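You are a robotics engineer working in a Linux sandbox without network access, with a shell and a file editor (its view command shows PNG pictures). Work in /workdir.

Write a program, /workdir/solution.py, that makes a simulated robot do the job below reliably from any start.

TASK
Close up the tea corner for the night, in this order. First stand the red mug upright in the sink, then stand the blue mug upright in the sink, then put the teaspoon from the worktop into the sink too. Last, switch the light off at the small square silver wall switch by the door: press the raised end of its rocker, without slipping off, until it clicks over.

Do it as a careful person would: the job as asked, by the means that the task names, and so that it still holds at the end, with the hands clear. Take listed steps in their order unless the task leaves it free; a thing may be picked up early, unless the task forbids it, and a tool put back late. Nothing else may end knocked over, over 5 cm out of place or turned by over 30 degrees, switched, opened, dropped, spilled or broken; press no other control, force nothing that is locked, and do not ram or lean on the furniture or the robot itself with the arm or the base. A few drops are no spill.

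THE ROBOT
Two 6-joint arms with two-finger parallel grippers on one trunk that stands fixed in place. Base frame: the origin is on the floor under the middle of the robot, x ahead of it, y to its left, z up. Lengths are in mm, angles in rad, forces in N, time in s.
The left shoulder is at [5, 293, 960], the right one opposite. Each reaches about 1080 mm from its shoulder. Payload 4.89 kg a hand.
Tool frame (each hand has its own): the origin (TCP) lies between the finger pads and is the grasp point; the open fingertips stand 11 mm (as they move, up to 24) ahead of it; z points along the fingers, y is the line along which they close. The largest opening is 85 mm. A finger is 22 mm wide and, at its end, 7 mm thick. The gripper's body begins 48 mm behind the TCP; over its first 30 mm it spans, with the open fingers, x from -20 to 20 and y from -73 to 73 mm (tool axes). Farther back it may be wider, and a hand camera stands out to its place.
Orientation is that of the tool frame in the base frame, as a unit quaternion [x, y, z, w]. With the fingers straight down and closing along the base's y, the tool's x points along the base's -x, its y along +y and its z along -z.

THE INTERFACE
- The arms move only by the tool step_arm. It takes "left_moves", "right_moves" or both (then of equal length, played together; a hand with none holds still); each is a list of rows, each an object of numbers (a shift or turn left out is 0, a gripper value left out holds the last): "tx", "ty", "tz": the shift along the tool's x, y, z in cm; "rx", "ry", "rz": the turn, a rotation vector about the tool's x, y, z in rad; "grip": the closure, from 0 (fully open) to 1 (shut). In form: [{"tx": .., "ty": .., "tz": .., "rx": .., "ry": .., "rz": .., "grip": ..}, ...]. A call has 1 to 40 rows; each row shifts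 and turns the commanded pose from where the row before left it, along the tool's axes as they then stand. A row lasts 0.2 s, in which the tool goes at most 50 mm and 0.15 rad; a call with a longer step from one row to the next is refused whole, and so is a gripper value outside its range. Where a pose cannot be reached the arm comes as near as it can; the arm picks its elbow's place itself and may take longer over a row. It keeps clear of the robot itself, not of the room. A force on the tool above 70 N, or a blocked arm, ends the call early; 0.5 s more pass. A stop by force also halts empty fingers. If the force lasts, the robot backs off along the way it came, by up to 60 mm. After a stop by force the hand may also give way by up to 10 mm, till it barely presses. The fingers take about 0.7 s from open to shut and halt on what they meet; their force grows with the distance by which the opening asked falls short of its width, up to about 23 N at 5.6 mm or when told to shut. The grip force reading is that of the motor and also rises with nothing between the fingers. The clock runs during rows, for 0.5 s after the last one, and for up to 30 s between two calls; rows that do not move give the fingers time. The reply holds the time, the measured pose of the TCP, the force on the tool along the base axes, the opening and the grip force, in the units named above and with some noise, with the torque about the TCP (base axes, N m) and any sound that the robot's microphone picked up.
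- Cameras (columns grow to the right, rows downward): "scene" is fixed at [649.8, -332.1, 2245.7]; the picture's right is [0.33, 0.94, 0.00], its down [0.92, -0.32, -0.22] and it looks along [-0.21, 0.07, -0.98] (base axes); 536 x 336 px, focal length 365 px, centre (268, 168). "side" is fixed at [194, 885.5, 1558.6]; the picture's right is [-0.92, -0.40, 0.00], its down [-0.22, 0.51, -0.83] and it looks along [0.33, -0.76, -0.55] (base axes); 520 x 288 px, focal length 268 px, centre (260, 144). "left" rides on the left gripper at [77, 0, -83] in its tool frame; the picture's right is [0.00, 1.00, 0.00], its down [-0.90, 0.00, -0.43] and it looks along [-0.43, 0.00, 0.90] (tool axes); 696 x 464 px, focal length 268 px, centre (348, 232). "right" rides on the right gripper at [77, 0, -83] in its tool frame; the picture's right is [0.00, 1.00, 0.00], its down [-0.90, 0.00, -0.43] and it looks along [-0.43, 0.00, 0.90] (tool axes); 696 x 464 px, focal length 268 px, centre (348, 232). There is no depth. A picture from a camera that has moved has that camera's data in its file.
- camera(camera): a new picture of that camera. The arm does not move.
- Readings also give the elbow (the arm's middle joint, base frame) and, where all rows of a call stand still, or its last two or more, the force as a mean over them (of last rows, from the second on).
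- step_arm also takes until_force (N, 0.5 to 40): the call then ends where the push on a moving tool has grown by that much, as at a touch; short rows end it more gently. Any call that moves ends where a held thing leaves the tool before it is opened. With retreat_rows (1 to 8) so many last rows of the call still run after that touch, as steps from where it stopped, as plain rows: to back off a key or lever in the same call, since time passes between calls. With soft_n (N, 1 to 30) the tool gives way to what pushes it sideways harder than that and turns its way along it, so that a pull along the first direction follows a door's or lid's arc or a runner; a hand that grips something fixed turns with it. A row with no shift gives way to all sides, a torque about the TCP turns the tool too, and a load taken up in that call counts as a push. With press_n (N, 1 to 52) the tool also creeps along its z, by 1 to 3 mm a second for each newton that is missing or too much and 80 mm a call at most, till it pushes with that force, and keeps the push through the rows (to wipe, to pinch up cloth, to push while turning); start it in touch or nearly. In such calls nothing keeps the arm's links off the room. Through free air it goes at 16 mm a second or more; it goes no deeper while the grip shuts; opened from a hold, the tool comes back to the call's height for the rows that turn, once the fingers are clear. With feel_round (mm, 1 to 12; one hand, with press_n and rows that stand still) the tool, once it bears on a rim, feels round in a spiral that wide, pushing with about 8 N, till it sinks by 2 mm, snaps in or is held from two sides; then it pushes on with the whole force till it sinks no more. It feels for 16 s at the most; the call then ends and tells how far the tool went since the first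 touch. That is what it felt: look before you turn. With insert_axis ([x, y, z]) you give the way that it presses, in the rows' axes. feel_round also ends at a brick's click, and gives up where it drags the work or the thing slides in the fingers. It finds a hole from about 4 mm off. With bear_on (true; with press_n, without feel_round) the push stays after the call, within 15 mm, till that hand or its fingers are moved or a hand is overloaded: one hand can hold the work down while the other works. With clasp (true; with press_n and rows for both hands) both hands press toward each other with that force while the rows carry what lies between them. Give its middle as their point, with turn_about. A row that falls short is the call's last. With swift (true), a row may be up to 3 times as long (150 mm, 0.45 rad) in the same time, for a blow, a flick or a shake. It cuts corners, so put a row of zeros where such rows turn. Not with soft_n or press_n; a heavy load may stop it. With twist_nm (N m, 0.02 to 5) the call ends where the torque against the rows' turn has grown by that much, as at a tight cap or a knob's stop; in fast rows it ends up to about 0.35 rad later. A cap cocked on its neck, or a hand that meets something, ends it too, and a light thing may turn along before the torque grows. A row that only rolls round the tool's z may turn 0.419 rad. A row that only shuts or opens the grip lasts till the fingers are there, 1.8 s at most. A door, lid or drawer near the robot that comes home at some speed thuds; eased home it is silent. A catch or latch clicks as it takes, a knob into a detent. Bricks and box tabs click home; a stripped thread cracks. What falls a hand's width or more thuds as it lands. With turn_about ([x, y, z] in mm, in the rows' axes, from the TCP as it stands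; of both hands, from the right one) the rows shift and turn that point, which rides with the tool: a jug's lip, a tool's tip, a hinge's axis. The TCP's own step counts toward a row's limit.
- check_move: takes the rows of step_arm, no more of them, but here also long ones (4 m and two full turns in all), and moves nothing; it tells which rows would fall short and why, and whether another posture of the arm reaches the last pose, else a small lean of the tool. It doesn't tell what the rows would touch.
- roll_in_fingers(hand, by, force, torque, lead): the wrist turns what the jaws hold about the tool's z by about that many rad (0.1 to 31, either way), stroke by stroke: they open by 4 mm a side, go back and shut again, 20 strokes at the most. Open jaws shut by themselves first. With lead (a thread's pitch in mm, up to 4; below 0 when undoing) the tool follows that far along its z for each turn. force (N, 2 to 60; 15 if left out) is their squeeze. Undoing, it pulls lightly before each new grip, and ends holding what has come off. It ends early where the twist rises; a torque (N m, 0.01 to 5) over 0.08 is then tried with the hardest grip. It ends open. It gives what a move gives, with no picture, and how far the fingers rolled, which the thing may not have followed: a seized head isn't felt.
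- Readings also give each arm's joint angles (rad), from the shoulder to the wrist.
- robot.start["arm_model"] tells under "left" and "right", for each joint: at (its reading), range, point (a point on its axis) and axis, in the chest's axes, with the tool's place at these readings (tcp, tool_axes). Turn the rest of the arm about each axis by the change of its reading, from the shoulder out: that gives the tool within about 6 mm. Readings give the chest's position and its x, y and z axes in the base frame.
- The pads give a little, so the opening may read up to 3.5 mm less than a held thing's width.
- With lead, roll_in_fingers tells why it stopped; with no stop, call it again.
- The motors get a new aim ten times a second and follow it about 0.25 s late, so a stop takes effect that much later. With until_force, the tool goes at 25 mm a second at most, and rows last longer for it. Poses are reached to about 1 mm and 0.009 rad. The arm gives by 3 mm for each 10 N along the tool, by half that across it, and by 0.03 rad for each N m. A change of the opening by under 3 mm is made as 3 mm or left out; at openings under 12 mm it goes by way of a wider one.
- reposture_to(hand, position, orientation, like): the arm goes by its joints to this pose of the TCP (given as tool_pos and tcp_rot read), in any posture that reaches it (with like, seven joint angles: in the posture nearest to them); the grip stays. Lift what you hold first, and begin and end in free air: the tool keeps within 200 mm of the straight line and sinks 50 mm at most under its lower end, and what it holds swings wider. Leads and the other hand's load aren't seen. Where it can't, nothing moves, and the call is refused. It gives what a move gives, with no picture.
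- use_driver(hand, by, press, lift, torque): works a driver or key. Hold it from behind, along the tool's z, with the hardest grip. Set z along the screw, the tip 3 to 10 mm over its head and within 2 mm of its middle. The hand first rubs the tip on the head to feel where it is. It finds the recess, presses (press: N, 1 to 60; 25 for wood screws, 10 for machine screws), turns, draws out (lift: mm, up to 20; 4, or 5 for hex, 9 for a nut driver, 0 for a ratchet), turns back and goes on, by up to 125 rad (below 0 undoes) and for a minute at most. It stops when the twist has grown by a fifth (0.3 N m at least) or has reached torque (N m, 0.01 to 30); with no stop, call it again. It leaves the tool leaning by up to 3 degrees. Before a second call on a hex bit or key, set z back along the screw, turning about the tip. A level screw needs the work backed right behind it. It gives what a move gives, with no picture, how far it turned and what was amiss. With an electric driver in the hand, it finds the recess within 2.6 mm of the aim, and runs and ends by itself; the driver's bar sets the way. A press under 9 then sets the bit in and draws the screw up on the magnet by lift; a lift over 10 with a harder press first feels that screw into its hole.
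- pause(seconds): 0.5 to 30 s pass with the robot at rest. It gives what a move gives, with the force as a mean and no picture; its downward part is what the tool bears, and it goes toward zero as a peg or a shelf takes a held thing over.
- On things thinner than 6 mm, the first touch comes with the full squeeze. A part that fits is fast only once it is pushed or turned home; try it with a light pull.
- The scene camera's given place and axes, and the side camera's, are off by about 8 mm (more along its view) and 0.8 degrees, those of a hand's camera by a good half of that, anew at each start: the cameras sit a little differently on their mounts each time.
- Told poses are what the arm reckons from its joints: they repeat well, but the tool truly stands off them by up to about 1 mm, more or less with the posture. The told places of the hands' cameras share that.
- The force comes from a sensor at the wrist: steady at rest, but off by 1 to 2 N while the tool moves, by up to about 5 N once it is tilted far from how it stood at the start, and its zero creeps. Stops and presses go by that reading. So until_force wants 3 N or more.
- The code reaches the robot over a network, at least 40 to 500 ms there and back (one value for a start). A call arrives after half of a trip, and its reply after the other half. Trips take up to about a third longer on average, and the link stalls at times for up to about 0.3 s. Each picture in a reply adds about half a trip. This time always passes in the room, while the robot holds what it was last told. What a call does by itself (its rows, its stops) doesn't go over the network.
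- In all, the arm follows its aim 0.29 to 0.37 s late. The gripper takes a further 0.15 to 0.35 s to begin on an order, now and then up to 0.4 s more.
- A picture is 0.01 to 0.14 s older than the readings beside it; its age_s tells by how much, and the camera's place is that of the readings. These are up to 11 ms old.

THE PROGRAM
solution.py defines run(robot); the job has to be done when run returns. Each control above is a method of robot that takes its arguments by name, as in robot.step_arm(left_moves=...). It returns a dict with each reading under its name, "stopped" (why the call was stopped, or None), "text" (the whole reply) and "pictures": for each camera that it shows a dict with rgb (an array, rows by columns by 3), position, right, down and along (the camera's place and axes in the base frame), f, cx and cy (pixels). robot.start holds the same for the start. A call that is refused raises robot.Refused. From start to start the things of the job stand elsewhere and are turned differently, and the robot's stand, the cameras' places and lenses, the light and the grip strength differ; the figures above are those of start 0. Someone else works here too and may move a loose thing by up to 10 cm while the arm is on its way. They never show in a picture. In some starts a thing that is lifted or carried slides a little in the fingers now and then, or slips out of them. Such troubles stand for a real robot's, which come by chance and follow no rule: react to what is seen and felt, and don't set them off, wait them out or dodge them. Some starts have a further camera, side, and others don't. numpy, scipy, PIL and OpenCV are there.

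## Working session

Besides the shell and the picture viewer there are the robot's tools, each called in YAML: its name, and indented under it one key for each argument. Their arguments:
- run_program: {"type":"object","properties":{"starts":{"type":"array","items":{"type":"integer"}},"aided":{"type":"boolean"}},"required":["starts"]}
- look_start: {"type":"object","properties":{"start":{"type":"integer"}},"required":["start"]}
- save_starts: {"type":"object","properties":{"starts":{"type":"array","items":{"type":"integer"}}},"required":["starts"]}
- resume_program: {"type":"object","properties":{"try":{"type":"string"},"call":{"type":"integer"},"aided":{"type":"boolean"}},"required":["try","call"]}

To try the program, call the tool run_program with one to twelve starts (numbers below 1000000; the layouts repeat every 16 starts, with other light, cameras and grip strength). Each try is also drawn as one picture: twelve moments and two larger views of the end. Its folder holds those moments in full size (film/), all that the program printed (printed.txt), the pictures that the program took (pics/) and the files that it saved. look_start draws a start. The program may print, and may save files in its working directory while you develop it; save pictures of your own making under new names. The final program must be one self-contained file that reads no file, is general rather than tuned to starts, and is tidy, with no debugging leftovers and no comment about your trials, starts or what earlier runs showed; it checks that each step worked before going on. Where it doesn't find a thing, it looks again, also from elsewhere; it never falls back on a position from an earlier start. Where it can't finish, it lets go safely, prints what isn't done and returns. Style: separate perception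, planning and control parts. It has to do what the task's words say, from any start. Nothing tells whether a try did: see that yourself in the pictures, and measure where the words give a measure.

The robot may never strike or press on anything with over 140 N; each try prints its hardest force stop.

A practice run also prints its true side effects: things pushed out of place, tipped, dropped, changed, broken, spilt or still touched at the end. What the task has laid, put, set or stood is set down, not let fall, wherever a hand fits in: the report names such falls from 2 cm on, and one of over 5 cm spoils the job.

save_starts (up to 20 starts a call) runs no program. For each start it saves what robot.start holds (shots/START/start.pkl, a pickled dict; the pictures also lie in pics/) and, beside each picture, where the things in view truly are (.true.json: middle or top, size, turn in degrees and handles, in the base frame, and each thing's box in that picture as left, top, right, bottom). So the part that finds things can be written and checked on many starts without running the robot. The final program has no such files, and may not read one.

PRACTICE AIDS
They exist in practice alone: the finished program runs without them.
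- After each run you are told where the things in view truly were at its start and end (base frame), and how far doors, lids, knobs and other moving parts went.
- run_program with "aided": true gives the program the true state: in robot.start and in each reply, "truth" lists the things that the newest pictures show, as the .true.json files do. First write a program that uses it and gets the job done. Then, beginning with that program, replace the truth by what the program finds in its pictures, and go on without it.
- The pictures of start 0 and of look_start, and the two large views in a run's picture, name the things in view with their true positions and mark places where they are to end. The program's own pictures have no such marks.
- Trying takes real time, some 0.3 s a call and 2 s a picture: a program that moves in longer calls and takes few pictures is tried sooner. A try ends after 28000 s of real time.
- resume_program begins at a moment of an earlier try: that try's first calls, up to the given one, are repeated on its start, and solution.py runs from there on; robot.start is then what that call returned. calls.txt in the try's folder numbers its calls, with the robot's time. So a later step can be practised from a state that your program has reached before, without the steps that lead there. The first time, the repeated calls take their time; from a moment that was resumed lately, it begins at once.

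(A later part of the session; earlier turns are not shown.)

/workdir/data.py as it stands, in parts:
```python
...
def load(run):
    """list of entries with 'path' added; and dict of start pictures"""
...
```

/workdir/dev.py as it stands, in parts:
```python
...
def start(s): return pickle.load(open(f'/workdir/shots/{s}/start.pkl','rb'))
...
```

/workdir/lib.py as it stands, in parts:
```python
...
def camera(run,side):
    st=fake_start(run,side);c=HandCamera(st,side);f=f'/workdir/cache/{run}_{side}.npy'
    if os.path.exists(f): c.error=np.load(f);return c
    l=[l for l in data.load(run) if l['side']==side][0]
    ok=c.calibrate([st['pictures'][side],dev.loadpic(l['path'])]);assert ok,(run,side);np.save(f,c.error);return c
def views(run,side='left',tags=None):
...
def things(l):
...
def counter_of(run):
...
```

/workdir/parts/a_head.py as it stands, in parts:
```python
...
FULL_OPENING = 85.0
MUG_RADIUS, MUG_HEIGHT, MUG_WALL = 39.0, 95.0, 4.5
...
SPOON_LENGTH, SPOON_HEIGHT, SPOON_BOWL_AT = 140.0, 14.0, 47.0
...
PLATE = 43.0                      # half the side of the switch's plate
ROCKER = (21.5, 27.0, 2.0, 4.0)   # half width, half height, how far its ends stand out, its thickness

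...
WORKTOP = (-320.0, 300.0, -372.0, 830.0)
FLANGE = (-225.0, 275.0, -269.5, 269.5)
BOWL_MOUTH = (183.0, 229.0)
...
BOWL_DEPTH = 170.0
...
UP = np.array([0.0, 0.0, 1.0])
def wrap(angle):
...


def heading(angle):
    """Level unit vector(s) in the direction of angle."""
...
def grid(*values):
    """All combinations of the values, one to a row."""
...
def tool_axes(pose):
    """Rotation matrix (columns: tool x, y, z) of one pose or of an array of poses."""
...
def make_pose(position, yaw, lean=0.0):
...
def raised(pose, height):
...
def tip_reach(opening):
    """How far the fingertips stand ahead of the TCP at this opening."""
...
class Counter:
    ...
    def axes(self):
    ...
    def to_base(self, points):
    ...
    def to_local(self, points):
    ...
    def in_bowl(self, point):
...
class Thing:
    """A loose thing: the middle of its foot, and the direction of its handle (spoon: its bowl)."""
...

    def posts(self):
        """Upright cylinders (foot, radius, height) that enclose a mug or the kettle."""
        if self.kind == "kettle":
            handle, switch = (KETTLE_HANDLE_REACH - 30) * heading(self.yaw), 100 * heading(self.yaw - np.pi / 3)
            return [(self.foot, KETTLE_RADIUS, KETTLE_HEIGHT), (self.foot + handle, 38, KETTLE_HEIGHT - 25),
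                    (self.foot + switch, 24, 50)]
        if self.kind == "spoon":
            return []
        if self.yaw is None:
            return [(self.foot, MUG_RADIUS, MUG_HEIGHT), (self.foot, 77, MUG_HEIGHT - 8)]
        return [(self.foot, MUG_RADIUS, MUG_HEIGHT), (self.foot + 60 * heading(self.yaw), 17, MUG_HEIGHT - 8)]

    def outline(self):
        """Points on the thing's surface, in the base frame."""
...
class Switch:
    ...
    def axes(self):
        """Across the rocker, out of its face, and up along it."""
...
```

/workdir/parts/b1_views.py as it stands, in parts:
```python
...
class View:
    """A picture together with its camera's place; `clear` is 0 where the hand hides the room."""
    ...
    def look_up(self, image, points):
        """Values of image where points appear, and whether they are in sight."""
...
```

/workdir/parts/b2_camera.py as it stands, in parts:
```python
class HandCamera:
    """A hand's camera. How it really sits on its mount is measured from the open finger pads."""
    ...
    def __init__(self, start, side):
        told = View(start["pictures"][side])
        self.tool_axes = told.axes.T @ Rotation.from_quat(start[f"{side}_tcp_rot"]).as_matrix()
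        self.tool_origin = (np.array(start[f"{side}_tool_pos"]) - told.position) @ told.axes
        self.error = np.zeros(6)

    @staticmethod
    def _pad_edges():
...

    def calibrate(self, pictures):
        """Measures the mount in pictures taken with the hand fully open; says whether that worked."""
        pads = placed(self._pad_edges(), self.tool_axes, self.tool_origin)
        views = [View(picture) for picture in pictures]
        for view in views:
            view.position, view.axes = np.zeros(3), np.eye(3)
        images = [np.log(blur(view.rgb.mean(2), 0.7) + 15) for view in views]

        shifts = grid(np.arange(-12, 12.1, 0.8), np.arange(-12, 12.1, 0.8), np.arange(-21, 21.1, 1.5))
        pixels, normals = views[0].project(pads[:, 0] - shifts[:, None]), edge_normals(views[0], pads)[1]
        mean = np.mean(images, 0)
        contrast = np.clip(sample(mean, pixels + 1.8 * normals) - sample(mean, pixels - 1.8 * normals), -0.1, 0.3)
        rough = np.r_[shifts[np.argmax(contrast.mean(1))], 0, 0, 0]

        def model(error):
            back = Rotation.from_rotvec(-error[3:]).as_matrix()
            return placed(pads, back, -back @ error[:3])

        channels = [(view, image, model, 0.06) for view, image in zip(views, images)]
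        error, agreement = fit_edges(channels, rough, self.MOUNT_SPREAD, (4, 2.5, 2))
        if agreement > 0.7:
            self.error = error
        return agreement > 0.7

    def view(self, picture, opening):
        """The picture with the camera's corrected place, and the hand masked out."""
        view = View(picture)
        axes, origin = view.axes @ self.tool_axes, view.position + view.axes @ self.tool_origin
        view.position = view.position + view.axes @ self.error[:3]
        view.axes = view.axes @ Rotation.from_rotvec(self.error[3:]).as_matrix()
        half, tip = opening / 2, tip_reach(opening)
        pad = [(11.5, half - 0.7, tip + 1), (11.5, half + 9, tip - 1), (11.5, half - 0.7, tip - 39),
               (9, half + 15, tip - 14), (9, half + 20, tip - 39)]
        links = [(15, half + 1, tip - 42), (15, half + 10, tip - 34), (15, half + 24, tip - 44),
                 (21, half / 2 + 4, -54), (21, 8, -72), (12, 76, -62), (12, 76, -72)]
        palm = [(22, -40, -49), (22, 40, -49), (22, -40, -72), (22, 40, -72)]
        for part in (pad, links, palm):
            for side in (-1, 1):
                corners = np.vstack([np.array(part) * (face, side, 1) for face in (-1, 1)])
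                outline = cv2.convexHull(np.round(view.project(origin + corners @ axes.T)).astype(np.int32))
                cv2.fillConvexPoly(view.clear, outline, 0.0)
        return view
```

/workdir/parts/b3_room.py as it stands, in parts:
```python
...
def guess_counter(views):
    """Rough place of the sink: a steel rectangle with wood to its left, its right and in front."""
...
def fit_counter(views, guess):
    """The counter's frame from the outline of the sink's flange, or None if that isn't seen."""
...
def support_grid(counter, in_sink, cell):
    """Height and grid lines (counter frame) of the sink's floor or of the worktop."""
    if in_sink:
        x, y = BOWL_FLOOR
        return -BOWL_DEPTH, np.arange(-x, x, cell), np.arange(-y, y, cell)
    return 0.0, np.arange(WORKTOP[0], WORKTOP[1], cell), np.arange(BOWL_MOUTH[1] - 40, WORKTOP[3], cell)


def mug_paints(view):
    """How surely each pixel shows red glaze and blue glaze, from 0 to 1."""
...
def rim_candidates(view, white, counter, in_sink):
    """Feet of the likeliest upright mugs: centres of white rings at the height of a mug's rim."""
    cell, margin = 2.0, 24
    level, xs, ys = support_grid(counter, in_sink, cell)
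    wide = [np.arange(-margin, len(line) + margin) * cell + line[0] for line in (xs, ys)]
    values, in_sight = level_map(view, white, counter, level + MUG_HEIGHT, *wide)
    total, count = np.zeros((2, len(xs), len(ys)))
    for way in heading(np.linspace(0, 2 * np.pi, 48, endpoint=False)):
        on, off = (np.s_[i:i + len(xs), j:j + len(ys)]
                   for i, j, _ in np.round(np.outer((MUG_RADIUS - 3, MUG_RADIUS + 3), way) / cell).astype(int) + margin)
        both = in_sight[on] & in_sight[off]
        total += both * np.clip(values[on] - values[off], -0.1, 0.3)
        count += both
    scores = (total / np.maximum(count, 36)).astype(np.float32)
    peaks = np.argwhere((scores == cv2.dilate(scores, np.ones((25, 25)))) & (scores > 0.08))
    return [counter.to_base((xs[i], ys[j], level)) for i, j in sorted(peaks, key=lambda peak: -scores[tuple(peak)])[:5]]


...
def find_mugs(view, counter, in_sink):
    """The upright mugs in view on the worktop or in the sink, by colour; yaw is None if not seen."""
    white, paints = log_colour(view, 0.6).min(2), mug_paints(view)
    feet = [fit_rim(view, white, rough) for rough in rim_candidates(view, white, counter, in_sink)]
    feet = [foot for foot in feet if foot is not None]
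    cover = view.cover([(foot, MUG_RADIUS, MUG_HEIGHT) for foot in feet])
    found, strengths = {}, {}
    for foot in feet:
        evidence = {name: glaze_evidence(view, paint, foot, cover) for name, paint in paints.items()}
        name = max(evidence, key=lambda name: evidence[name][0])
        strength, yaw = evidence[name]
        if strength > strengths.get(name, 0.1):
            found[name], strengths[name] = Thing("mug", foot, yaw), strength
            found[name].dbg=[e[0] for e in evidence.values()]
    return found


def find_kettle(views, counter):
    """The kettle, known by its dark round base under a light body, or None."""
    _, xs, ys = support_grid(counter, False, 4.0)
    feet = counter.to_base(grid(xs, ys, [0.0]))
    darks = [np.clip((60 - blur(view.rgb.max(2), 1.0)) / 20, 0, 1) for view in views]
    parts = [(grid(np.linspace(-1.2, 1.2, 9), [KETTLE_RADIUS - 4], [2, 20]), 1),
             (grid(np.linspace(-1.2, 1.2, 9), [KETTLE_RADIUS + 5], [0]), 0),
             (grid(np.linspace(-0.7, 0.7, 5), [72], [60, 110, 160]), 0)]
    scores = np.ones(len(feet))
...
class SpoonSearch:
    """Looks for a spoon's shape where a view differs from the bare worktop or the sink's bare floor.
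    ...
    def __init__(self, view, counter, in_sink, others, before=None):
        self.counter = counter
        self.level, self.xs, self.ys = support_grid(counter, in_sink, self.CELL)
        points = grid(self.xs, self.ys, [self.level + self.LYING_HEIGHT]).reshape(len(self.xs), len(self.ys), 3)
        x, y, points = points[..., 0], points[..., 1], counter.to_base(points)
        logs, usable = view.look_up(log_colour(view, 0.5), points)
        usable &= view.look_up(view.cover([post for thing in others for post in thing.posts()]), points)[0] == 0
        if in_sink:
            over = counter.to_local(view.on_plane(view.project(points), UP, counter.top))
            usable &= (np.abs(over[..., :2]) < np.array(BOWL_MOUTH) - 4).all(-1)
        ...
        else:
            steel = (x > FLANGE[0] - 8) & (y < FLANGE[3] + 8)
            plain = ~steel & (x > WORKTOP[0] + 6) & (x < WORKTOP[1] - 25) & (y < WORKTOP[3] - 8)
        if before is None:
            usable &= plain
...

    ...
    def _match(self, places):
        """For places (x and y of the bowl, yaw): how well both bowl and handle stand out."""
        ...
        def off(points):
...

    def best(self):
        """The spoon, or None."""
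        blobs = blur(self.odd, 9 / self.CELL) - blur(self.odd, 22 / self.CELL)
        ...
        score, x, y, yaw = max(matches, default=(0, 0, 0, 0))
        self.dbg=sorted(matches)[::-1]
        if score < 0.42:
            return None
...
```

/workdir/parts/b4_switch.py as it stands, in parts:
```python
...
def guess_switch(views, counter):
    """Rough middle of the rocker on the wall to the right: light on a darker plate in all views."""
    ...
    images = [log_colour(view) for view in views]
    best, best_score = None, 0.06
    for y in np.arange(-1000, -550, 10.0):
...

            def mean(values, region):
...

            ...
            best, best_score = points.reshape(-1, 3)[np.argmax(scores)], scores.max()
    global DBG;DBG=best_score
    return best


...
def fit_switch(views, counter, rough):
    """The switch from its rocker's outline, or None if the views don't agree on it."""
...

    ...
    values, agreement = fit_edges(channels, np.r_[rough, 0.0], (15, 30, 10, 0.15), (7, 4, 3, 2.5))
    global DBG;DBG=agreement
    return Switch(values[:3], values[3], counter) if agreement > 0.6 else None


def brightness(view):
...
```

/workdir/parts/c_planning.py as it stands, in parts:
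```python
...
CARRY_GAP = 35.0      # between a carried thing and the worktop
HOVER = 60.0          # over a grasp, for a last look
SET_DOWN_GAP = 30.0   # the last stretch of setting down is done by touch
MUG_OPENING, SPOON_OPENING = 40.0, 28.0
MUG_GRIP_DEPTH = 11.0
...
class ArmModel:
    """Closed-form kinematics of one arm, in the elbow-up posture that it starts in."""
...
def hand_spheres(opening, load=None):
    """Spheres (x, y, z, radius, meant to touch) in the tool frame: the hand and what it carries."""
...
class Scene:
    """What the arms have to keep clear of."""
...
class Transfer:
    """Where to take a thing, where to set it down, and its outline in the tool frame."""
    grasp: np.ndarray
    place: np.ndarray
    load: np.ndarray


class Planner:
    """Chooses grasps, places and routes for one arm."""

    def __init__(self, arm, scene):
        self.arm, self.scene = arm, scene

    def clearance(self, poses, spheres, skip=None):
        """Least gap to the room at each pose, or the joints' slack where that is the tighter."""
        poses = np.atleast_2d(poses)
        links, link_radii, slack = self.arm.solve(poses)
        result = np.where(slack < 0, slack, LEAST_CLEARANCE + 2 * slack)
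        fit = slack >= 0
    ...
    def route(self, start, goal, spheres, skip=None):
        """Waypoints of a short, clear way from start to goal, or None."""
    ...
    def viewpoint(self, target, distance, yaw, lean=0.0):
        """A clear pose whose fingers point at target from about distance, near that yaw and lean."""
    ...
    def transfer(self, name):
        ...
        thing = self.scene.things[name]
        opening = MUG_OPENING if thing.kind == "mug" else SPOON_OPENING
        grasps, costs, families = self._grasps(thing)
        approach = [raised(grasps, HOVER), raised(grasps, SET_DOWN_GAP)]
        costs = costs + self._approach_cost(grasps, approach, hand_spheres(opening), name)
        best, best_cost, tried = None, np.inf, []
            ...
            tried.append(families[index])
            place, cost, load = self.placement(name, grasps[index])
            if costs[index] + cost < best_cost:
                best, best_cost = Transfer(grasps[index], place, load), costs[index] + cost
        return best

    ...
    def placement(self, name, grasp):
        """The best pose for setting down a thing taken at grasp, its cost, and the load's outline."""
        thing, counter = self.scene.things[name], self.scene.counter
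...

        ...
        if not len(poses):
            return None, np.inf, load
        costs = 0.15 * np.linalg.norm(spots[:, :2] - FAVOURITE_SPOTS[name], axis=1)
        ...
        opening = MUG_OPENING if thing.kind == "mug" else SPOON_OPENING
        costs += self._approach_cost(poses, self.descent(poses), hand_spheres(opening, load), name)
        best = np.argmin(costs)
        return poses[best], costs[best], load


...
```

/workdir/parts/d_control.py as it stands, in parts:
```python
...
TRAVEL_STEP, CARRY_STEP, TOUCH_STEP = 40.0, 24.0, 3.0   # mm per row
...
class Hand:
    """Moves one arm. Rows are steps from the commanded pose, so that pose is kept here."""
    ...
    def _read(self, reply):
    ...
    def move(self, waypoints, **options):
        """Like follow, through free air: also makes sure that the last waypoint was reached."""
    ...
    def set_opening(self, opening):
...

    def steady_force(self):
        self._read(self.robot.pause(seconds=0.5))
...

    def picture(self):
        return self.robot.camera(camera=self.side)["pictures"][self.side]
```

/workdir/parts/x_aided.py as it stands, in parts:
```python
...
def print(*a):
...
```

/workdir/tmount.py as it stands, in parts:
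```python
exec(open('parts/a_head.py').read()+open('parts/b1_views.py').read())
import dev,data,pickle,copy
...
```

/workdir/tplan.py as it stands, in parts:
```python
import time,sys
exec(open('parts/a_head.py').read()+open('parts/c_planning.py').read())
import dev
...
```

```bash
cd /workdir
python - <<'E'
import re
def sub(f,*pairs):
    s=open(f).read()
    for a,b in pairs:
        assert a in s,(f,a)
        s=s.replace(a,b)
    open(f,'w').write(s)
sub('parts/a_head.py',('ROCKER = (21.5, 27.0, 2.0, 4.0)','ROCKER = (21.2, 28.0, 0.8, 6.4)'))
sub('parts/b4_switch.py',('    global DBG;DBG=best_score\n',''),('    global DBG;DBG=agreement\n',''),('None, 0.06','None, 0.12'))
sub('parts/b3_room.py',("            found[name].dbg=[e[0] for e in evidence.values()]\n",""),
("        self.dbg=sorted(matches)[::-1]\n",""),
("    return 0.0, np.arange(WORKTOP[0], WORKTOP[1], cell), np.arange(BOWL_MOUTH[1] - 40, WORKTOP[3], cell)","    return 0.0, np.arange(*WORKTOP[:2], cell), np.arange(*WORKTOP[2:], cell)"),
("""    scores = (total / np.maximum(count, 36)).astype(np.float32)
""","""    scores = (total / np.maximum(count, 36)).astype(np.float32)
    if not in_sink:
        scores[np.ix_(np.abs(xs) < BOWL_MOUTH[0], np.abs(ys) < BOWL_MOUTH[1])] = 0
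"""),
("""            steel = (x > FLANGE[0] - 8) & (y < FLANGE[3] + 8)
            plain = ~steel & (x > WORKTOP[0] + 6) & (x < WORKTOP[1] - 25) & (y < WORKTOP[3] - 8)
""","""            usable &= (np.abs(x) > BOWL_MOUTH[0] - 25) | (np.abs(y) > BOWL_MOUTH[1] - 25)
            steel = (x > FLANGE[0] - 8) & (y > FLANGE[2] - 8) & (y < FLANGE[3] + 8)
            plain = ~steel & (x > WORKTOP[0] + 6) & (x < WORKTOP[1] - 25) & (y > WORKTOP[2] + 8) & (y < WORKTOP[3] - 8)
"""),
('''def find_kettle(''','''def mug_stands_at(view, name, foot):
    """Whether a view from close beside it shows that mug's wall where it should be."""
    paint = mug_paints(view)[name]
    offset = (view.position - foot)[:2]
    facing = np.arctan2(offset[1], offset[0])
    limb = np.arccos(min(1.0, MUG_RADIUS / np.linalg.norm(offset)))
    shares = []
    for side in (-1, 1):
        around, height = grid(facing + side * limb * np.linspace(0.2, 0.7, 4), np.linspace(40, 86, 6)).T
        values, in_sight = view.look_up(paint, foot + MUG_RADIUS * heading(around) + height[:, None] * UP)
        shares.append(values[in_sight].mean() if in_sight.any() else 1.0)
    return min(shares)


def find_kettle('''),
('''    def best(self):
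        """The spoon, or None."""''','''    def confirms(self, spoon):
        """Whether the spoon still lies there, though the fingers may hide part of it."""
        bowl = self.counter.to_local(spoon.foot + SPOON_BOWL_AT * heading(spoon.yaw))
        nearby = grid(np.arange(-8, 9, 2), np.arange(-8, 9, 2), np.arange(-0.09, 0.1, 0.03))
        return self._match(np.r_[bowl[:2], spoon.yaw - self.counter.yaw] + nearby).max()

    def best(self):
        """The spoon, or None."""'''))
sub('parts/b2_camera.py',('''        self.error = np.zeros(6)
''','''        self.error = np.zeros(6)
        self._open_pictures, self._calibrated = [], False
'''),('''    def calibrate(self, pictures):
        """Measures the mount in pictures taken with the hand fully open; says whether that worked."""''','''    def _calibrate(self, pictures):
        """Measures the mount in pictures taken with the hand fully open."""'''),
('''            self.error = error
        return agreement > 0.7
''','''            self.error, self._calibrated = error, True
'''),
('''        view = View(picture)
        axes, origin''','''        if opening > FULL_OPENING - 0.5 and not (self._calibrated and len(self._open_pictures) >= 3):
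            self._open_pictures = self._open_pictures[-2:] + [picture]
            self._calibrate(self._open_pictures)
        view = View(picture)
        axes, origin'''))
sub('lib.py',("c.error=np.load(f);return c","c.error=np.load(f);c._calibrated=True;c._open_pictures=[0]*3;return c"))
E
cat > t.py <<'E'
from lib import *
import collections
E=collections.defaultdict(list)
for run in data.RUNS:
  c=counter_of(run);K={}
  for l,v in views(run,tags=['A','high','at','lifted','set','low']):
    T=things(l);K.update({n:t for n,t in T.items() if n!='?'});k,n=(l['tag'].split()+[''])[:2]
    if k in('A','high'):continue
    if n=='spoon':
      if k=='at':
        S=SpoonSearch(v,c,False,[]);s=T['spoon'];E['spoon'].append(S.confirms(s))
        for d in(-40,-20,20,40):E['spoon along %d'%d].append(S.confirms(Thing('spoon',s.foot+d*heading(s.yaw),s.yaw)))
      continue
    t=T.get(n,T.get('?'));E[k+n].append(mug_stands_at(v,n,t.foot))
    if k=='at':
      mirror=2*l['position']-t.foot;mirror[2]=t.foot[2];E['mirror'].append(mug_stands_at(v,n,mirror))
      E['shift'].append(max(mug_stands_at(v,n,t.foot+30*s*l['axes'][:,1]) for s in(-1,1)))
for k,e in E.items():e=np.sort(e);print(k,len(e),e[:4],e[-4:])
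E
python t.py
```

```text
atred 19 [0.78 0.83 0.83 0.92] [1. 1. 1. 1.]
mirror 38 [0. 0. 0. 0.] [0.   0.   0.   0.03]
shift 38 [0.   0.   0.   0.02] [0.51 0.52 0.54 0.58]
liftedred 19 [0.76 0.84 0.86 0.92] [1. 1. 1. 1.]
lowred 19 [0.67 0.74 0.77 0.78] [0.94 0.95 0.96 0.98]
setred 19 [0.42 0.52 0.65 0.66] [0.83 0.83 0.85 0.87]
atblue 19 [0.22 0.37 0.37 0.42] [0.79 0.9  0.93 0.95]
liftedblue 19 [0.19 0.35 0.4  0.46] [0.88 0.9  0.93 0.97]
lowblue 19 [0.24 0.48 0.49 0.53] [0.82 0.83 0.83 0.9 ]
setblue 19 [0.12 0.28 0.3  0.4 ] [0.7  0.72 0.72 0.88]
spoon 20 [0.   0.41 0.48 0.5 ] [0.64 0.64 0.66 0.7 ]
spoon along -40 20 [0.   0.14 0.15 0.16] [0.31 0.33 0.33 0.36]
spoon along -20 20 [0.   0.35 0.36 0.37] [0.48 0.48 0.5  0.51]
spoon along 20 20 [0.   0.   0.08 0.22] [0.46 0.46 0.49 0.52]
spoon along 40 20 [0. 0. 0. 0.] [0.16 0.17 0.28 0.29]
```

```bash
cd /workdir; python - <<'E'
def sub(f,*pairs):
    s=open(f).read()
    for a,b in pairs:
        assert a in s,(f,a)
        s=s.replace(a,b)
    open(f,'w').write(s)
sub('parts/b3_room.py',("    return min(shares)\n","    return min(shares) > 0.08\n"),("+ nearby).max()\n","+ nearby).max() > 0.3\n"))
sub('parts/c_planning.py',('''    load: np.ndarray

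''','''    load: np.ndarray
    foot: np.ndarray

    def follow(self, planned, seen):
        """Shifts the grasp from where the thing was planned with to where it is now seen."""
        turn = wrap(seen.yaw - planned.yaw) if seen.kind == "spoon" else 0.0
        offset = Rotation.from_rotvec(turn * UP).apply(self.grasp[:3] - planned.foot)
        self.grasp = make_pose(seen.foot + offset, self.grasp[3] + turn, self.grasp[4])

    def foot_at(self, pose):
        """Where the foot of the held thing is at a pose of the hand."""
        return pose[:3] + tool_axes(pose) @ self.foot

'''),('"""Where to take a thing, where to set it down, and its outline in the tool frame."""','"""Where to take a thing, where to set it down, and its outline and foot in the tool frame."""'),
('''            place, cost, load = self.placement(name, grasps[index])
            if costs[index] + cost < best_cost:
                best, best_cost = Transfer(grasps[index], place, load), costs[index] + cost
''','''            transfer, cost = self.placement(name, grasps[index])
            if costs[index] + cost < best_cost:
                best, best_cost = transfer, costs[index] + cost
'''),
('"""The best pose for setting down a thing taken at grasp, its cost, and the load\'s outline."""','"""The best transfer of a thing that is taken at grasp, and the cost of setting it down."""'),
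("return None, np.inf, load","return None, np.inf"),("return poses[best], costs[best], load","return Transfer(grasp, poses[best], load, foot), costs[best]"),
("MUG_OPENING, SPOON_OPENING = 40.0, 28.0",'OPENINGS = {"mug": 40.0, "spoon": 28.0}'),
('''        opening = MUG_OPENING if thing.kind == "mug" else SPOON_OPENING
        grasps''','''        grasps'''),("approach, hand_spheres(opening), name)","approach, hand_spheres(OPENINGS[thing.kind]), name)"),
('''        opening = MUG_OPENING if thing.kind == "mug" else SPOON_OPENING
''',''),("hand_spheres(opening, load), name)","hand_spheres(OPENINGS[thing.kind], load), name)"))
sub('parts/a_head.py',('''    def posts(self):''','''    def is_near(self, other, distance):
        """Whether another sighting puts the thing at about the same place, turned about alike."""
        turn = 0.0 if self.yaw is None or other.yaw is None else wrap(self.yaw - other.yaw)
        return np.linalg.norm(self.foot - other.foot) < distance and abs(turn) < 0.3

    def posts(self):'''))
E
cat > parts/e_job.py <<'E'


class Unfinished(Exception):
    """A step of the job cannot be completed."""


class Arm:
    """A hand with its camera and its planner."""

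    def __init__(self, robot, side):
        self.hand = Hand(robot, side)
        self.camera = HandCamera(robot.start, side)
        self.model = ArmModel(robot.start, side)
        self.first_view = self.camera.view(robot.start["pictures"][side], self.hand.opening)
        self.planner = None

    def look(self):
        return self.camera.view(self.hand.picture(), self.hand.opening)

    def go(self, goal, load=None, skip=None, **options):
        """Takes a clear route to goal; returns why that failed, or None."""
        spheres = hand_spheres(max(self.hand.opening, options.get("opening", 0)), load)
        way = None if goal is None else self.planner.route(self.hand.pose, goal, spheres, skip)
        return "no clear route" if way is None else self.hand.move(list(way), **options)

    def look_from(self, pose, opening=FULL_OPENING):
        """A view from pose, or None if the hand doesn't get there."""
        return None if self.go(pose, opening=opening, settle=True) else self.look()


# ======================================================================================
# The job
# ======================================================================================

# Places to look at (counter frame), each with the distance, yaw and lean to look from.
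WORKTOP_LOOKS = [((-150, 640, 0), 330, 0.0, 0.2), ((-110, 380, 0), 330, 0.0, 0.2),
                 ((-230, 480, 0), 300, 0.8, 0.0), ((90, 380, 0), 340, -0.3, 0.3),
                 ((-40, 760, 0), 340, 0.6, 0.3), ((-230, 60, 0), 300, -0.5, 0.0)]
SINK_LOOKS = [((-60, 20, -BOWL_DEPTH), 400, 0.0, 0.0), ((0, 110, -BOWL_DEPTH), 400, -0.8, 0.2),
              ((0, -90, -BOWL_DEPTH), 400, -0.5, 0.3)]
# Poses (base frame) high up and near the robot, for resting and for looking round.
REST = {"left": (380, 250, 1320, 0.0, 0.0), "right": (380, -520, 1340, -0.5, 0.0)}
LOOKS_ROUND = [(380, 100, 1350, 0.0, 0.3), (380, 300, 1350, -0.6, 0.3), (380, 100, 1350, 0.6, 0.3)]
# Poses (counter frame) that face the wall with the door.
WALL_LOOKS = [(-370, -380, 420, -1.05, 0.95), (-230, -470, 390, -1.2, 1.2),
              (-330, -470, 520, -1.2, 1.3), (-130, -450, 440, -1.0, 1.1)]

NAMES = {"red": "the red mug", "blue": "the blue mug", "spoon": "the teaspoon"}
HELD_WIDTHS = (3.0, 11.0)
ATTEMPTS = 8


def find_counter(robot, left, right):
    """Finds the sink in the first pictures, or else by looking round with the left hand."""
    hand_views, overhead = [left.first_view, right.first_view], View(robot.start["pictures"]["scene"])
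    for pose in [None, *LOOKS_ROUND]:
        if pose is not None:
            left.hand.move([np.array(pose, float)], settle=True)
            hand_views = hand_views[-1:] + [left.look()]
        counter = fit_counter(hand_views, guess_counter([*hand_views, overhead]))
        if counter is not None:
            return counter
    raise Unfinished("the sink was not found")


class Clearing:
    """Puts the loose things into the sink with one arm."""

    def __init__(self, arm):
        self.arm, self.hand, self.planner, self.scene = arm, arm.hand, arm.planner, arm.planner.scene
        self.first_views = {}

    # -- looking ---------------------------------------------------------------------------

    def _view_of(self, look):
        target, distance, yaw, lean = look
        counter = self.scene.counter
        view = self.arm.look_from(self.planner.viewpoint(counter.to_base(target), distance, counter.yaw + yaw, lean))
        if view is not None:
            self.first_views.setdefault(look, view)
        return view

    def _observe(self, view, in_sink, name=None, before=None):
        """Notes the mugs in view, and the spoon if it is the thing named; returns that thing if seen."""
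        things = self.scene.things
        seen = find_mugs(view, self.scene.counter, in_sink)
        for colour, mug in seen.items():
            if mug.yaw is None and colour in things and things[colour].is_near(mug, 12):
                mug.yaw = things[colour].yaw
        things.update(seen)
        if name == "spoon":
            spoon = self._spoon_search(view, in_sink).best()
            if spoon is None and before not in (None, view):
                spoon = self._spoon_search(view, in_sink, before).best()
            if spoon is not None:
                things[name] = seen[name] = spoon
        return seen.get(name)

    def _spoon_search(self, view, in_sink, before=None):
        return SpoonSearch(view, self.scene.counter, in_sink, self.scene.things.values(), before)

    def survey(self):
        """Finds the kettle and the loose things, and measures the counter from close by."""
        views, kettle = [], None
        for look in WORKTOP_LOOKS:
            views += filter(None, [self._view_of(look)])
            if len(views) >= 2 and (kettle := find_kettle(views, self.scene.counter)):
                self.scene.things["kettle"] = kettle
                break
        for view in views:
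            self._observe(view, False)
        sink_view = self._view_of(SINK_LOOKS[0])
        if sink_view is not None:
            self.scene.counter = fit_counter([*views[1:2], sink_view], self.scene.counter) or self.scene.counter
        for view in views:
            self._observe(view, False, "spoon")

    def _search(self, name, sink_first=False):
        """Looks over the worktop and into the sink until the thing is seen."""
        self.scene.things.pop(name, None)
        looks = [WORKTOP_LOOKS[1], WORKTOP_LOOKS[0], SINK_LOOKS[0], *WORKTOP_LOOKS[2:], *SINK_LOOKS[1:]]
        for look in sorted(looks, key=lambda look: sink_first and look not in SINK_LOOKS[:2]):
            view = self._view_of(look)
            if view is not None and self._observe(view, look in SINK_LOOKS, name, self.first_views[look]):
                return
        raise Unfinished(f"{NAMES[name]} was not found")

    def _inspect(self, name):
        """Looks at the thing from straight above, else from further off; returns it if fully seen."""
        thing = self.scene.things[name]
        in_sink = self.scene.counter.in_bowl(thing.foot)
        transfer = None if thing.yaw is None else self.planner.transfer(name)
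        yaw = self.hand.pose[3] if transfer is None else transfer.grasp[3]
        for distance, turn in ((190, 0.0), (270, 0.7), (340, -0.7)):
            pose = self.planner.viewpoint(self.scene.things[name].foot + 40 * UP, distance, yaw + turn, 0.1)
            view = self.arm.look_from(pose, OPENINGS[thing.kind])
            seen = view and self._observe(view, in_sink, name)
            if seen and seen.yaw is not None:
                return seen
        return None

    # -- one thing -------------------------------------------------------------------------

    def put_in_sink(self, name):
        doubted = None
        for _ in range(ATTEMPTS):
            if name not in self.scene.things:
                self._search(name)
            thing = self._inspect(name)
            if thing is None:
                self._search(name)
                thing = self.scene.things[name]
                if thing.yaw is None:
                    continue
            transfer = self.planner.transfer(name)
            if transfer is None:
                raise Unfinished(f"there is no room to take {NAMES[name]} and set it down")
            # A thing that is found again at the same place has not been moved, whatever close views missed.
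            trusted, doubted = doubted is not None and doubted.is_near(thing, 6), thing
            if self._reach(name, transfer, trusted) and self._take(name, transfer, trusted):
                if self._carry(name, transfer) and self._is_in_sink(name):
                    return
                doubted = None
        raise Unfinished(f"{NAMES[name]} could not be put into the sink")

    def _reach(self, name, transfer, trusted):
        """Brings the open fingers over the grasp and makes sure that the thing is still there."""
        planned = self.scene.things[name]
        view = self.arm.look_from(raised(transfer.grasp, HOVER), OPENINGS[planned.kind])
        if view is None:
            return False
        seen = self._observe(view, self.scene.counter.in_bowl(planned.foot), name)
        if seen is None or not seen.is_near(planned, 12):
            return seen is None and trusted
        transfer.follow(planned, seen)
        return not self.hand.move([raised(transfer.grasp, HOVER)])

    def _take(self, name, transfer, trusted):
        """Lowers the fingers and shuts them on the thing; rises again, open, if that fails."""
        thing, hand = self.scene.things[name], self.hand
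        if thing.kind == "mug":
            ready = not hand.follow([transfer.grasp], step=5, until_force=6)
        else:
            ready = self._feel_down_to(transfer.grasp)
            search = self._spoon_search(self.arm.look(), self.scene.counter.in_bowl(thing.foot))
            ready = ready and (trusted or search.confirms(thing))
        if ready:
            hand.set_opening(0)
            if self._is_holding() and (thing.kind == "spoon" or trusted or mug_stands_at(self.arm.look(), name, thing.foot)):
                return True
            hand.set_opening(OPENINGS[thing.kind])
        hand.move([raised(hand.pose, HOVER + transfer.grasp[2] - hand.pose[2])], step=CARRY_STEP)
        return False

    def _feel_down_to(self, pose):
        """Touches the surface under pose with the fingertips and stops just clear of it."""
        if self.hand.follow([raised(pose, 14)], step=5, until_force=5):
            return False
        touched = self.hand.follow([raised(pose, -12)], step=TOUCH_STEP, until_force=4)
        return bool(touched) and self.hand.position[2] < pose[2] + 6 and not self.hand.move([raised(self.hand.pose, 2)])

    def _is_holding(self):
        self.hand.rest()
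        return HELD_WIDTHS[0] < self.hand.opening < HELD_WIDTHS[1]

    def _carry(self, name, transfer):
        """Carries the held thing to its place and sets it down; says whether it got there in the hand."""
        hand, thing = self.hand, self.scene.things[name]
        descent = self.planner.descent(transfer.place)
        within_sink = self.scene.counter.in_bowl(thing.foot)
        stopped = (hand.move([raised(transfer.grasp, CARRY_GAP)], step=12)
                   or self.arm.go(descent[-1 if within_sink else 0], transfer.load, name, step=CARRY_STEP)
                   or (not within_sink and hand.move(descent[1:], step=CARRY_STEP)))
        if self._is_holding():
            if stopped and not self.arm.go(raised(transfer.grasp, CARRY_GAP), transfer.load, name, step=CARRY_STEP):
                if self._set_down(name, transfer, transfer.grasp):
                    hand.move([raised(transfer.grasp, HOVER)], step=CARRY_STEP)
                    return False
            elif self._set_down(name, transfer, raised(hand.pose, -SET_DOWN_GAP) if stopped else transfer.place):
                hand.move([raised(hand.pose, 120)] if stopped else descent[::-1])
                return not stopped
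        foot = transfer.foot_at(hand.pose)
        hand.move([raised(hand.pose, 45)], step=CARRY_STEP)
        self._search(name, sink_first=self.scene.counter.in_bowl(np.r_[foot[:2], self.scene.counter.floor]))
        return False

    def _set_down(self, name, transfer, pose):
        """Lowers the held thing until something bears it, and lets go; says whether it was still held."""
        hand, thing = self.hand, self.scene.things[name]
        for depth in (12, 60, BOWL_DEPTH + 80):
            if hand.follow([raised(pose, -depth)], step=TOUCH_STEP, until_force=4):
                break
        if not self._is_holding():
            return False
        hand.set_opening(OPENINGS[thing.kind] - 8)
        foot = np.r_[transfer.foot_at(hand.pose)[:2], transfer.foot_at(pose)[2]]
        self.scene.things[name] = Thing(thing.kind, foot, thing.yaw + hand.pose[3] - transfer.grasp[3])
        return True

    def _is_in_sink(self, name):
        """Looks whether the thing lies on the sink's floor; a mug is only recognised when upright."""
        self._search(name, sink_first=True)
        return self.scene.counter.in_bowl(self.scene.things[name].foot)

    def confirm(self, name):
        """Makes sure that an earlier thing is still as it was left."""
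        if not self._is_in_sink(name):
            raise Unfinished(f"{NAMES[name]} is no longer in the sink")


class Switching:
    """Switches the light off with one arm."""

    YAW, LEAN = -1.2, 1.27      # a little off the wall's normal, where the wrist has room
    PRESS_AT, STAND_OFF = 19.0, 16.0

    def __init__(self, arm):
        self.arm, self.hand, self.counter = arm, arm.hand, arm.planner.scene.counter

    def _facing(self, point, distance, yaw=YAW):
        pose = make_pose(point, self.counter.yaw + yaw, self.LEAN)
        pose[:3] -= distance * tool_axes(pose)[:, 2]
        return pose

    def _find(self):
        """Finds the switch from afar, then measures it from two sides."""
        views = []
        for x, y, z, yaw, lean in WALL_LOOKS:
            pose = make_pose(self.counter.to_base((x, y, z)), self.counter.yaw + yaw, lean)
            views += filter(None, [self.arm.look_from(pose)])
            rough = guess_switch(views, self.counter) if len(views) >= 2 else None
            switch = None if rough is None else fit_switch(views, self.counter, rough)
            if switch is None:
                continue
            near = [self.arm.look_from(self._facing(switch.middle - 20 * UP, distance, yaw))
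                    for distance, yaw in ((120, -0.75), (140, self.YAW))]
            switch = all(near) and fit_switch(views[-2:] + near, self.counter, switch.middle)
            if switch:
                return switch, near[-1]
        raise Unfinished("the light switch was not found")

    def _press(self, switch, end):
        """Presses one end of the rocker straight in with the shut fingertips, and draws back."""
        out = self.counter.axes[:, 1]
        pose = self._facing(switch.middle + end * self.PRESS_AT * UP + self.STAND_OFF * out, 0)
        corners = grid((-11, 11), (-7, 7), [tip_reach(0)]) @ tool_axes(pose).T
        pose[:3] -= corners[np.argmin(corners @ out)]
        back = self.hand.pose
        self.hand.set_opening(0)
        self.hand.heard.clear()
        if not self.hand.move([pose], step=15, settle=True):
            for force in (12, 14, 16):
                self.hand.follow([pose - np.r_[(self.STAND_OFF + 18) * out, 0, 0]], step=1.5, until_force=force)
                if "click" in " ".join(self.hand.heard):
                    break
        self.hand.move([pose, back], step=20, settle=True)
        self.hand.set_opening(FULL_OPENING)

    def switch_off(self):
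        switch, lit = self._find()
        end = np.sign(switch.tilt)
        for _ in range(3):
            self._press(switch, end)
            view = self.arm.look()
            if brightness(view) < 0.8 * brightness(lit):
                return
            now = fit_switch([view], self.counter, switch.middle)
            if now is not None and end * now.tilt < -0.05:
                raise Unfinished("the rocker has gone over, but the room is no darker")
        raise Unfinished("the rocker did not click over")


def run(robot):
    left, right = Arm(robot, "left"), Arm(robot, "right")
    to_do = [f"putting {thing} into the sink" for thing in NAMES.values()] + ["switching the light off"]
    try:
        scene = Scene(find_counter(robot, left, right))
        left.planner, right.planner = Planner(left.model, scene), Planner(right.model, scene)
        right.go(np.array(REST["right"], float))
        clearing = Clearing(left)
        clearing.survey()
        for name in NAMES:
            clearing.put_in_sink(name)
            to_do.pop(0)
        for name in ("red", "blue"):
            clearing.confirm(name)
        left.go(np.array(REST["left"], float))
        Switching(right).switch_off()
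        to_do.pop(0)
    except (Unfinished, robot.Refused) as reason:
        print(f"Stopped: {reason}. Not done: {'; '.join(to_do)}.")
    for arm in (left, right):
        if arm.planner is not None:
            arm.go(np.array(REST[arm.hand.side], float), opening=FULL_OPENING)
    if not to_do:
        print("Both mugs stand in the sink, the teaspoon lies in it, and the light is off.")
E
python - <<'E'
s=open('/workdir/parts/d_control.py').read()
a=s.index('    def steady_force');b=s.index('    def picture')
s=s[:a]+'''    def rest(self):
        self._read(self.robot.pause(seconds=0.5))

'''+s[b:]
open('/workdir/parts/d_control.py','w').write(s)
E
cat > parts/z_debug.py <<'E'


# ---- development logging (not part of the final program) ----
import time as _time
np.set_printoptions(precision=1, suppress=True, linewidth=170)
_depth = [0]
def _log(*a): open('dbg.txt', 'a').write(' ' * _depth[0] + ' '.join(map(str, a)) + '\n')
def _fmt(x):
    if isinstance(x, Thing): return '%s@%s/%s' % (x.kind, x.foot, None if x.yaw is None else round(57.3 * x.yaw))
    if isinstance(x, Transfer): return 'T(%s lean %.2f -> %s)' % (x.grasp[:4], x.grasp[4], x.place[:4])
    if isinstance(x, Counter): return 'C(%s %.3f)' % (x.origin, x.yaw)
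    if isinstance(x, Switch): return 'S(%s %.1f)' % (x.middle, 57.3 * x.tilt)
    if isinstance(x, tuple) and x and isinstance(x[0], Switch): return _fmt(x[0])
    if isinstance(x, (str, bool, np.bool_, type(None), float, int)): return str(x)[:200]
    return '.'
def _wrap(owner, name, only=lambda r: True):
    f = owner[name] if isinstance(owner, dict) else getattr(owner, name)
    def g(*a, **k):
        _depth[0] += 1
        try: r = f(*a, **k)
        finally: _depth[0] -= 1
        h = a[0] if a and isinstance(a[0], Hand) else getattr(a[0], 'hand', None) if a else None
        if only(r): _log(name, *[x for x in a if isinstance(x, str)], '->', _fmt(r), '' if h is None else '| %s o%.1f f%s' % (h.position, h.opening, h.force))
        return r
    owner.__setitem__(name, g) if isinstance(owner, dict) else setattr(owner, name, g)
for _n in ('_search', '_inspect', '_reach', '_take', '_feel_down_to', '_is_holding', '_carry', '_set_down'): _wrap(Clearing, _n)
_wrap(Clearing, '_observe', lambda r: r is not None); _wrap(Planner, 'transfer'); _wrap(Hand, 'move', bool); _wrap(Planner, 'route', lambda r: r is None); _wrap(Planner, 'viewpoint', lambda r: r is None)
_wrap(Hand, 'follow', lambda r: r and 'as much as was asked' not in r); _wrap(SpoonSearch, 'confirms', lambda r: not r)
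for _n in ('_find', '_press'): _wrap(Switching, _n)
for _n in ('fit_counter', 'find_kettle', 'fit_switch', 'brightness'): _wrap(globals(), _n)
_wrap(globals(), 'mug_stands_at', lambda r: not r)
_read0 = Hand._read
def _read1(self, reply):
    _read0(self, reply)
    if reply.get('heard'): _log('HEARD', reply['heard'], reply.get('time_s'))
Hand._read = _read1
_looks = []
_look0 = Arm.look
def _look1(self):
    import pickle
    v = _look0(self); _looks.append(dict(side=self.hand.side, opening=self.hand.opening, position=v.position, axes=v.axes, pose=self.hand.pose, error=self.camera.error)); pickle.dump(_looks, open('looks.pkl', 'wb')); return v
Arm.look = _look1
E
cat > build.sh <<'E'
#!/bin/bash
# ./build.sh            final program;   ./build.sh z_debug [more parts]   with development wrappers appended
cd /workdir
python - "$@" <<'P'
import glob,re,sys
s='\n\n\n'.join(open(f).read().strip('\n') for f in sorted(glob.glob('parts/[a-e]*.py'))+['parts/%s.py'%a for a in sys.argv[1:]])+'\n'
open('solution.py','w').write(s);compile(s,'solution.py','exec');print(len(s.splitlines()),'lines')
P
E
chmod +x build.sh; ./build.sh z_debug
```

```text
1510 lines
```

run_program:
  starts: [32]

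```text
start 32: the program crashed; ended at 0 s after 0 calls; force stops 0; side effects: none; picture: runs/008_start32/film.png
truly, at the start (base frame, mm): mug middle [478.0, 242.0, 957.0], turned 35.0 degrees; sink bowl inside top [711.0, -105.0, 740.0], turned -90.0 degrees; mug middle [685.0, 287.0, 957.0], turned 160.0 degrees; teaspoon middle [493.0, 508.0, 917.0], turned 78.0 degrees; door light switch rocker middle [510.0, -836.0, 1243.0], turned to 7.0 degrees (shut -7.0, open 7.0)
truly, at the end (base frame, mm): mug middle [478.0, 242.0, 957.0], turned 35.0 degrees; sink bowl inside top [711.0, -105.0, 740.0], turned -90.0 degrees; mug middle [685.0, 287.0, 957.0], turned 160.0 degrees; teaspoon middle [493.0, 508.0, 917.0], turned 78.0 degrees; door light switch rocker middle [510.0, -836.0, 1243.0], turned to 7.0 degrees (shut -7.0, open 7.0)
truly, parts that move: door light switch rocker turns from -7 (shut) to 7 (open) degrees: 7 at the start, 7 to 7 on the way, 7 at the end
Traceback (most recent call last):
  File "solution.py", line 1412, in run
    scene = Scene(find_counter(robot, left, right))
                  ~~~~~~~~~~~~^^^^^^^^^^^^^^^^^^^^
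  File "solution.py", line 1150, in find_counter
    hand_views, overhead = [left.first_view, right.first_view], View(robot.start["pictures"]["scene"])
                            ^^^^^^^^^^^^^^^
AttributeError: 'Arm' object has no attribute 'first_view'
```

```bash
cd /workdir; ls; ls parts; cat build.sh; wc -l parts/*
```

```text
build.sh
cache
data.py
dev.py
dump.py
kin.py
lib.py
mont.py
mounts.pkl
parts
pics
runs
shots
solution.py
start0
t.py
tmount.py
tmug.py
tpad.py
tpad2.py
tplan.py
tspoon.py
viz
a_head.py
b1_views.py
b2_camera.py
b3_room.py
b4_switch.py
c_planning.py
d_control.py
e_job.py
explore_base.py
x_aided.py
z_debug.py
#!/bin/bash
# ./build.sh            final program;   ./build.sh z_debug [more parts]   with development wrappers appended
cd /workdir
python - "$@" <<'P'
import glob,re,sys
s='\n\n\n'.join(open(f).read().strip('\n') for f in sorted(glob.glob('parts/[a-e]*.py'))+['parts/%s.py'%a for a in sys.argv[1:]])+'\n'
open('solution.py','w').write(s);compile(s,'solution.py','exec');print(len(s.splitlines()),'lines')
P
  162 parts/a_head.py
  110 parts/b1_views.py
   70 parts/b2_camera.py
  287 parts/b3_room.py
   61 parts/b4_switch.py
  317 parts/c_planning.py
   86 parts/d_control.py
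  336 parts/e_job.py
   35 parts/explore_base.py
   89 parts/x_aided.py
   42 parts/z_debug.py
 1595 total
```

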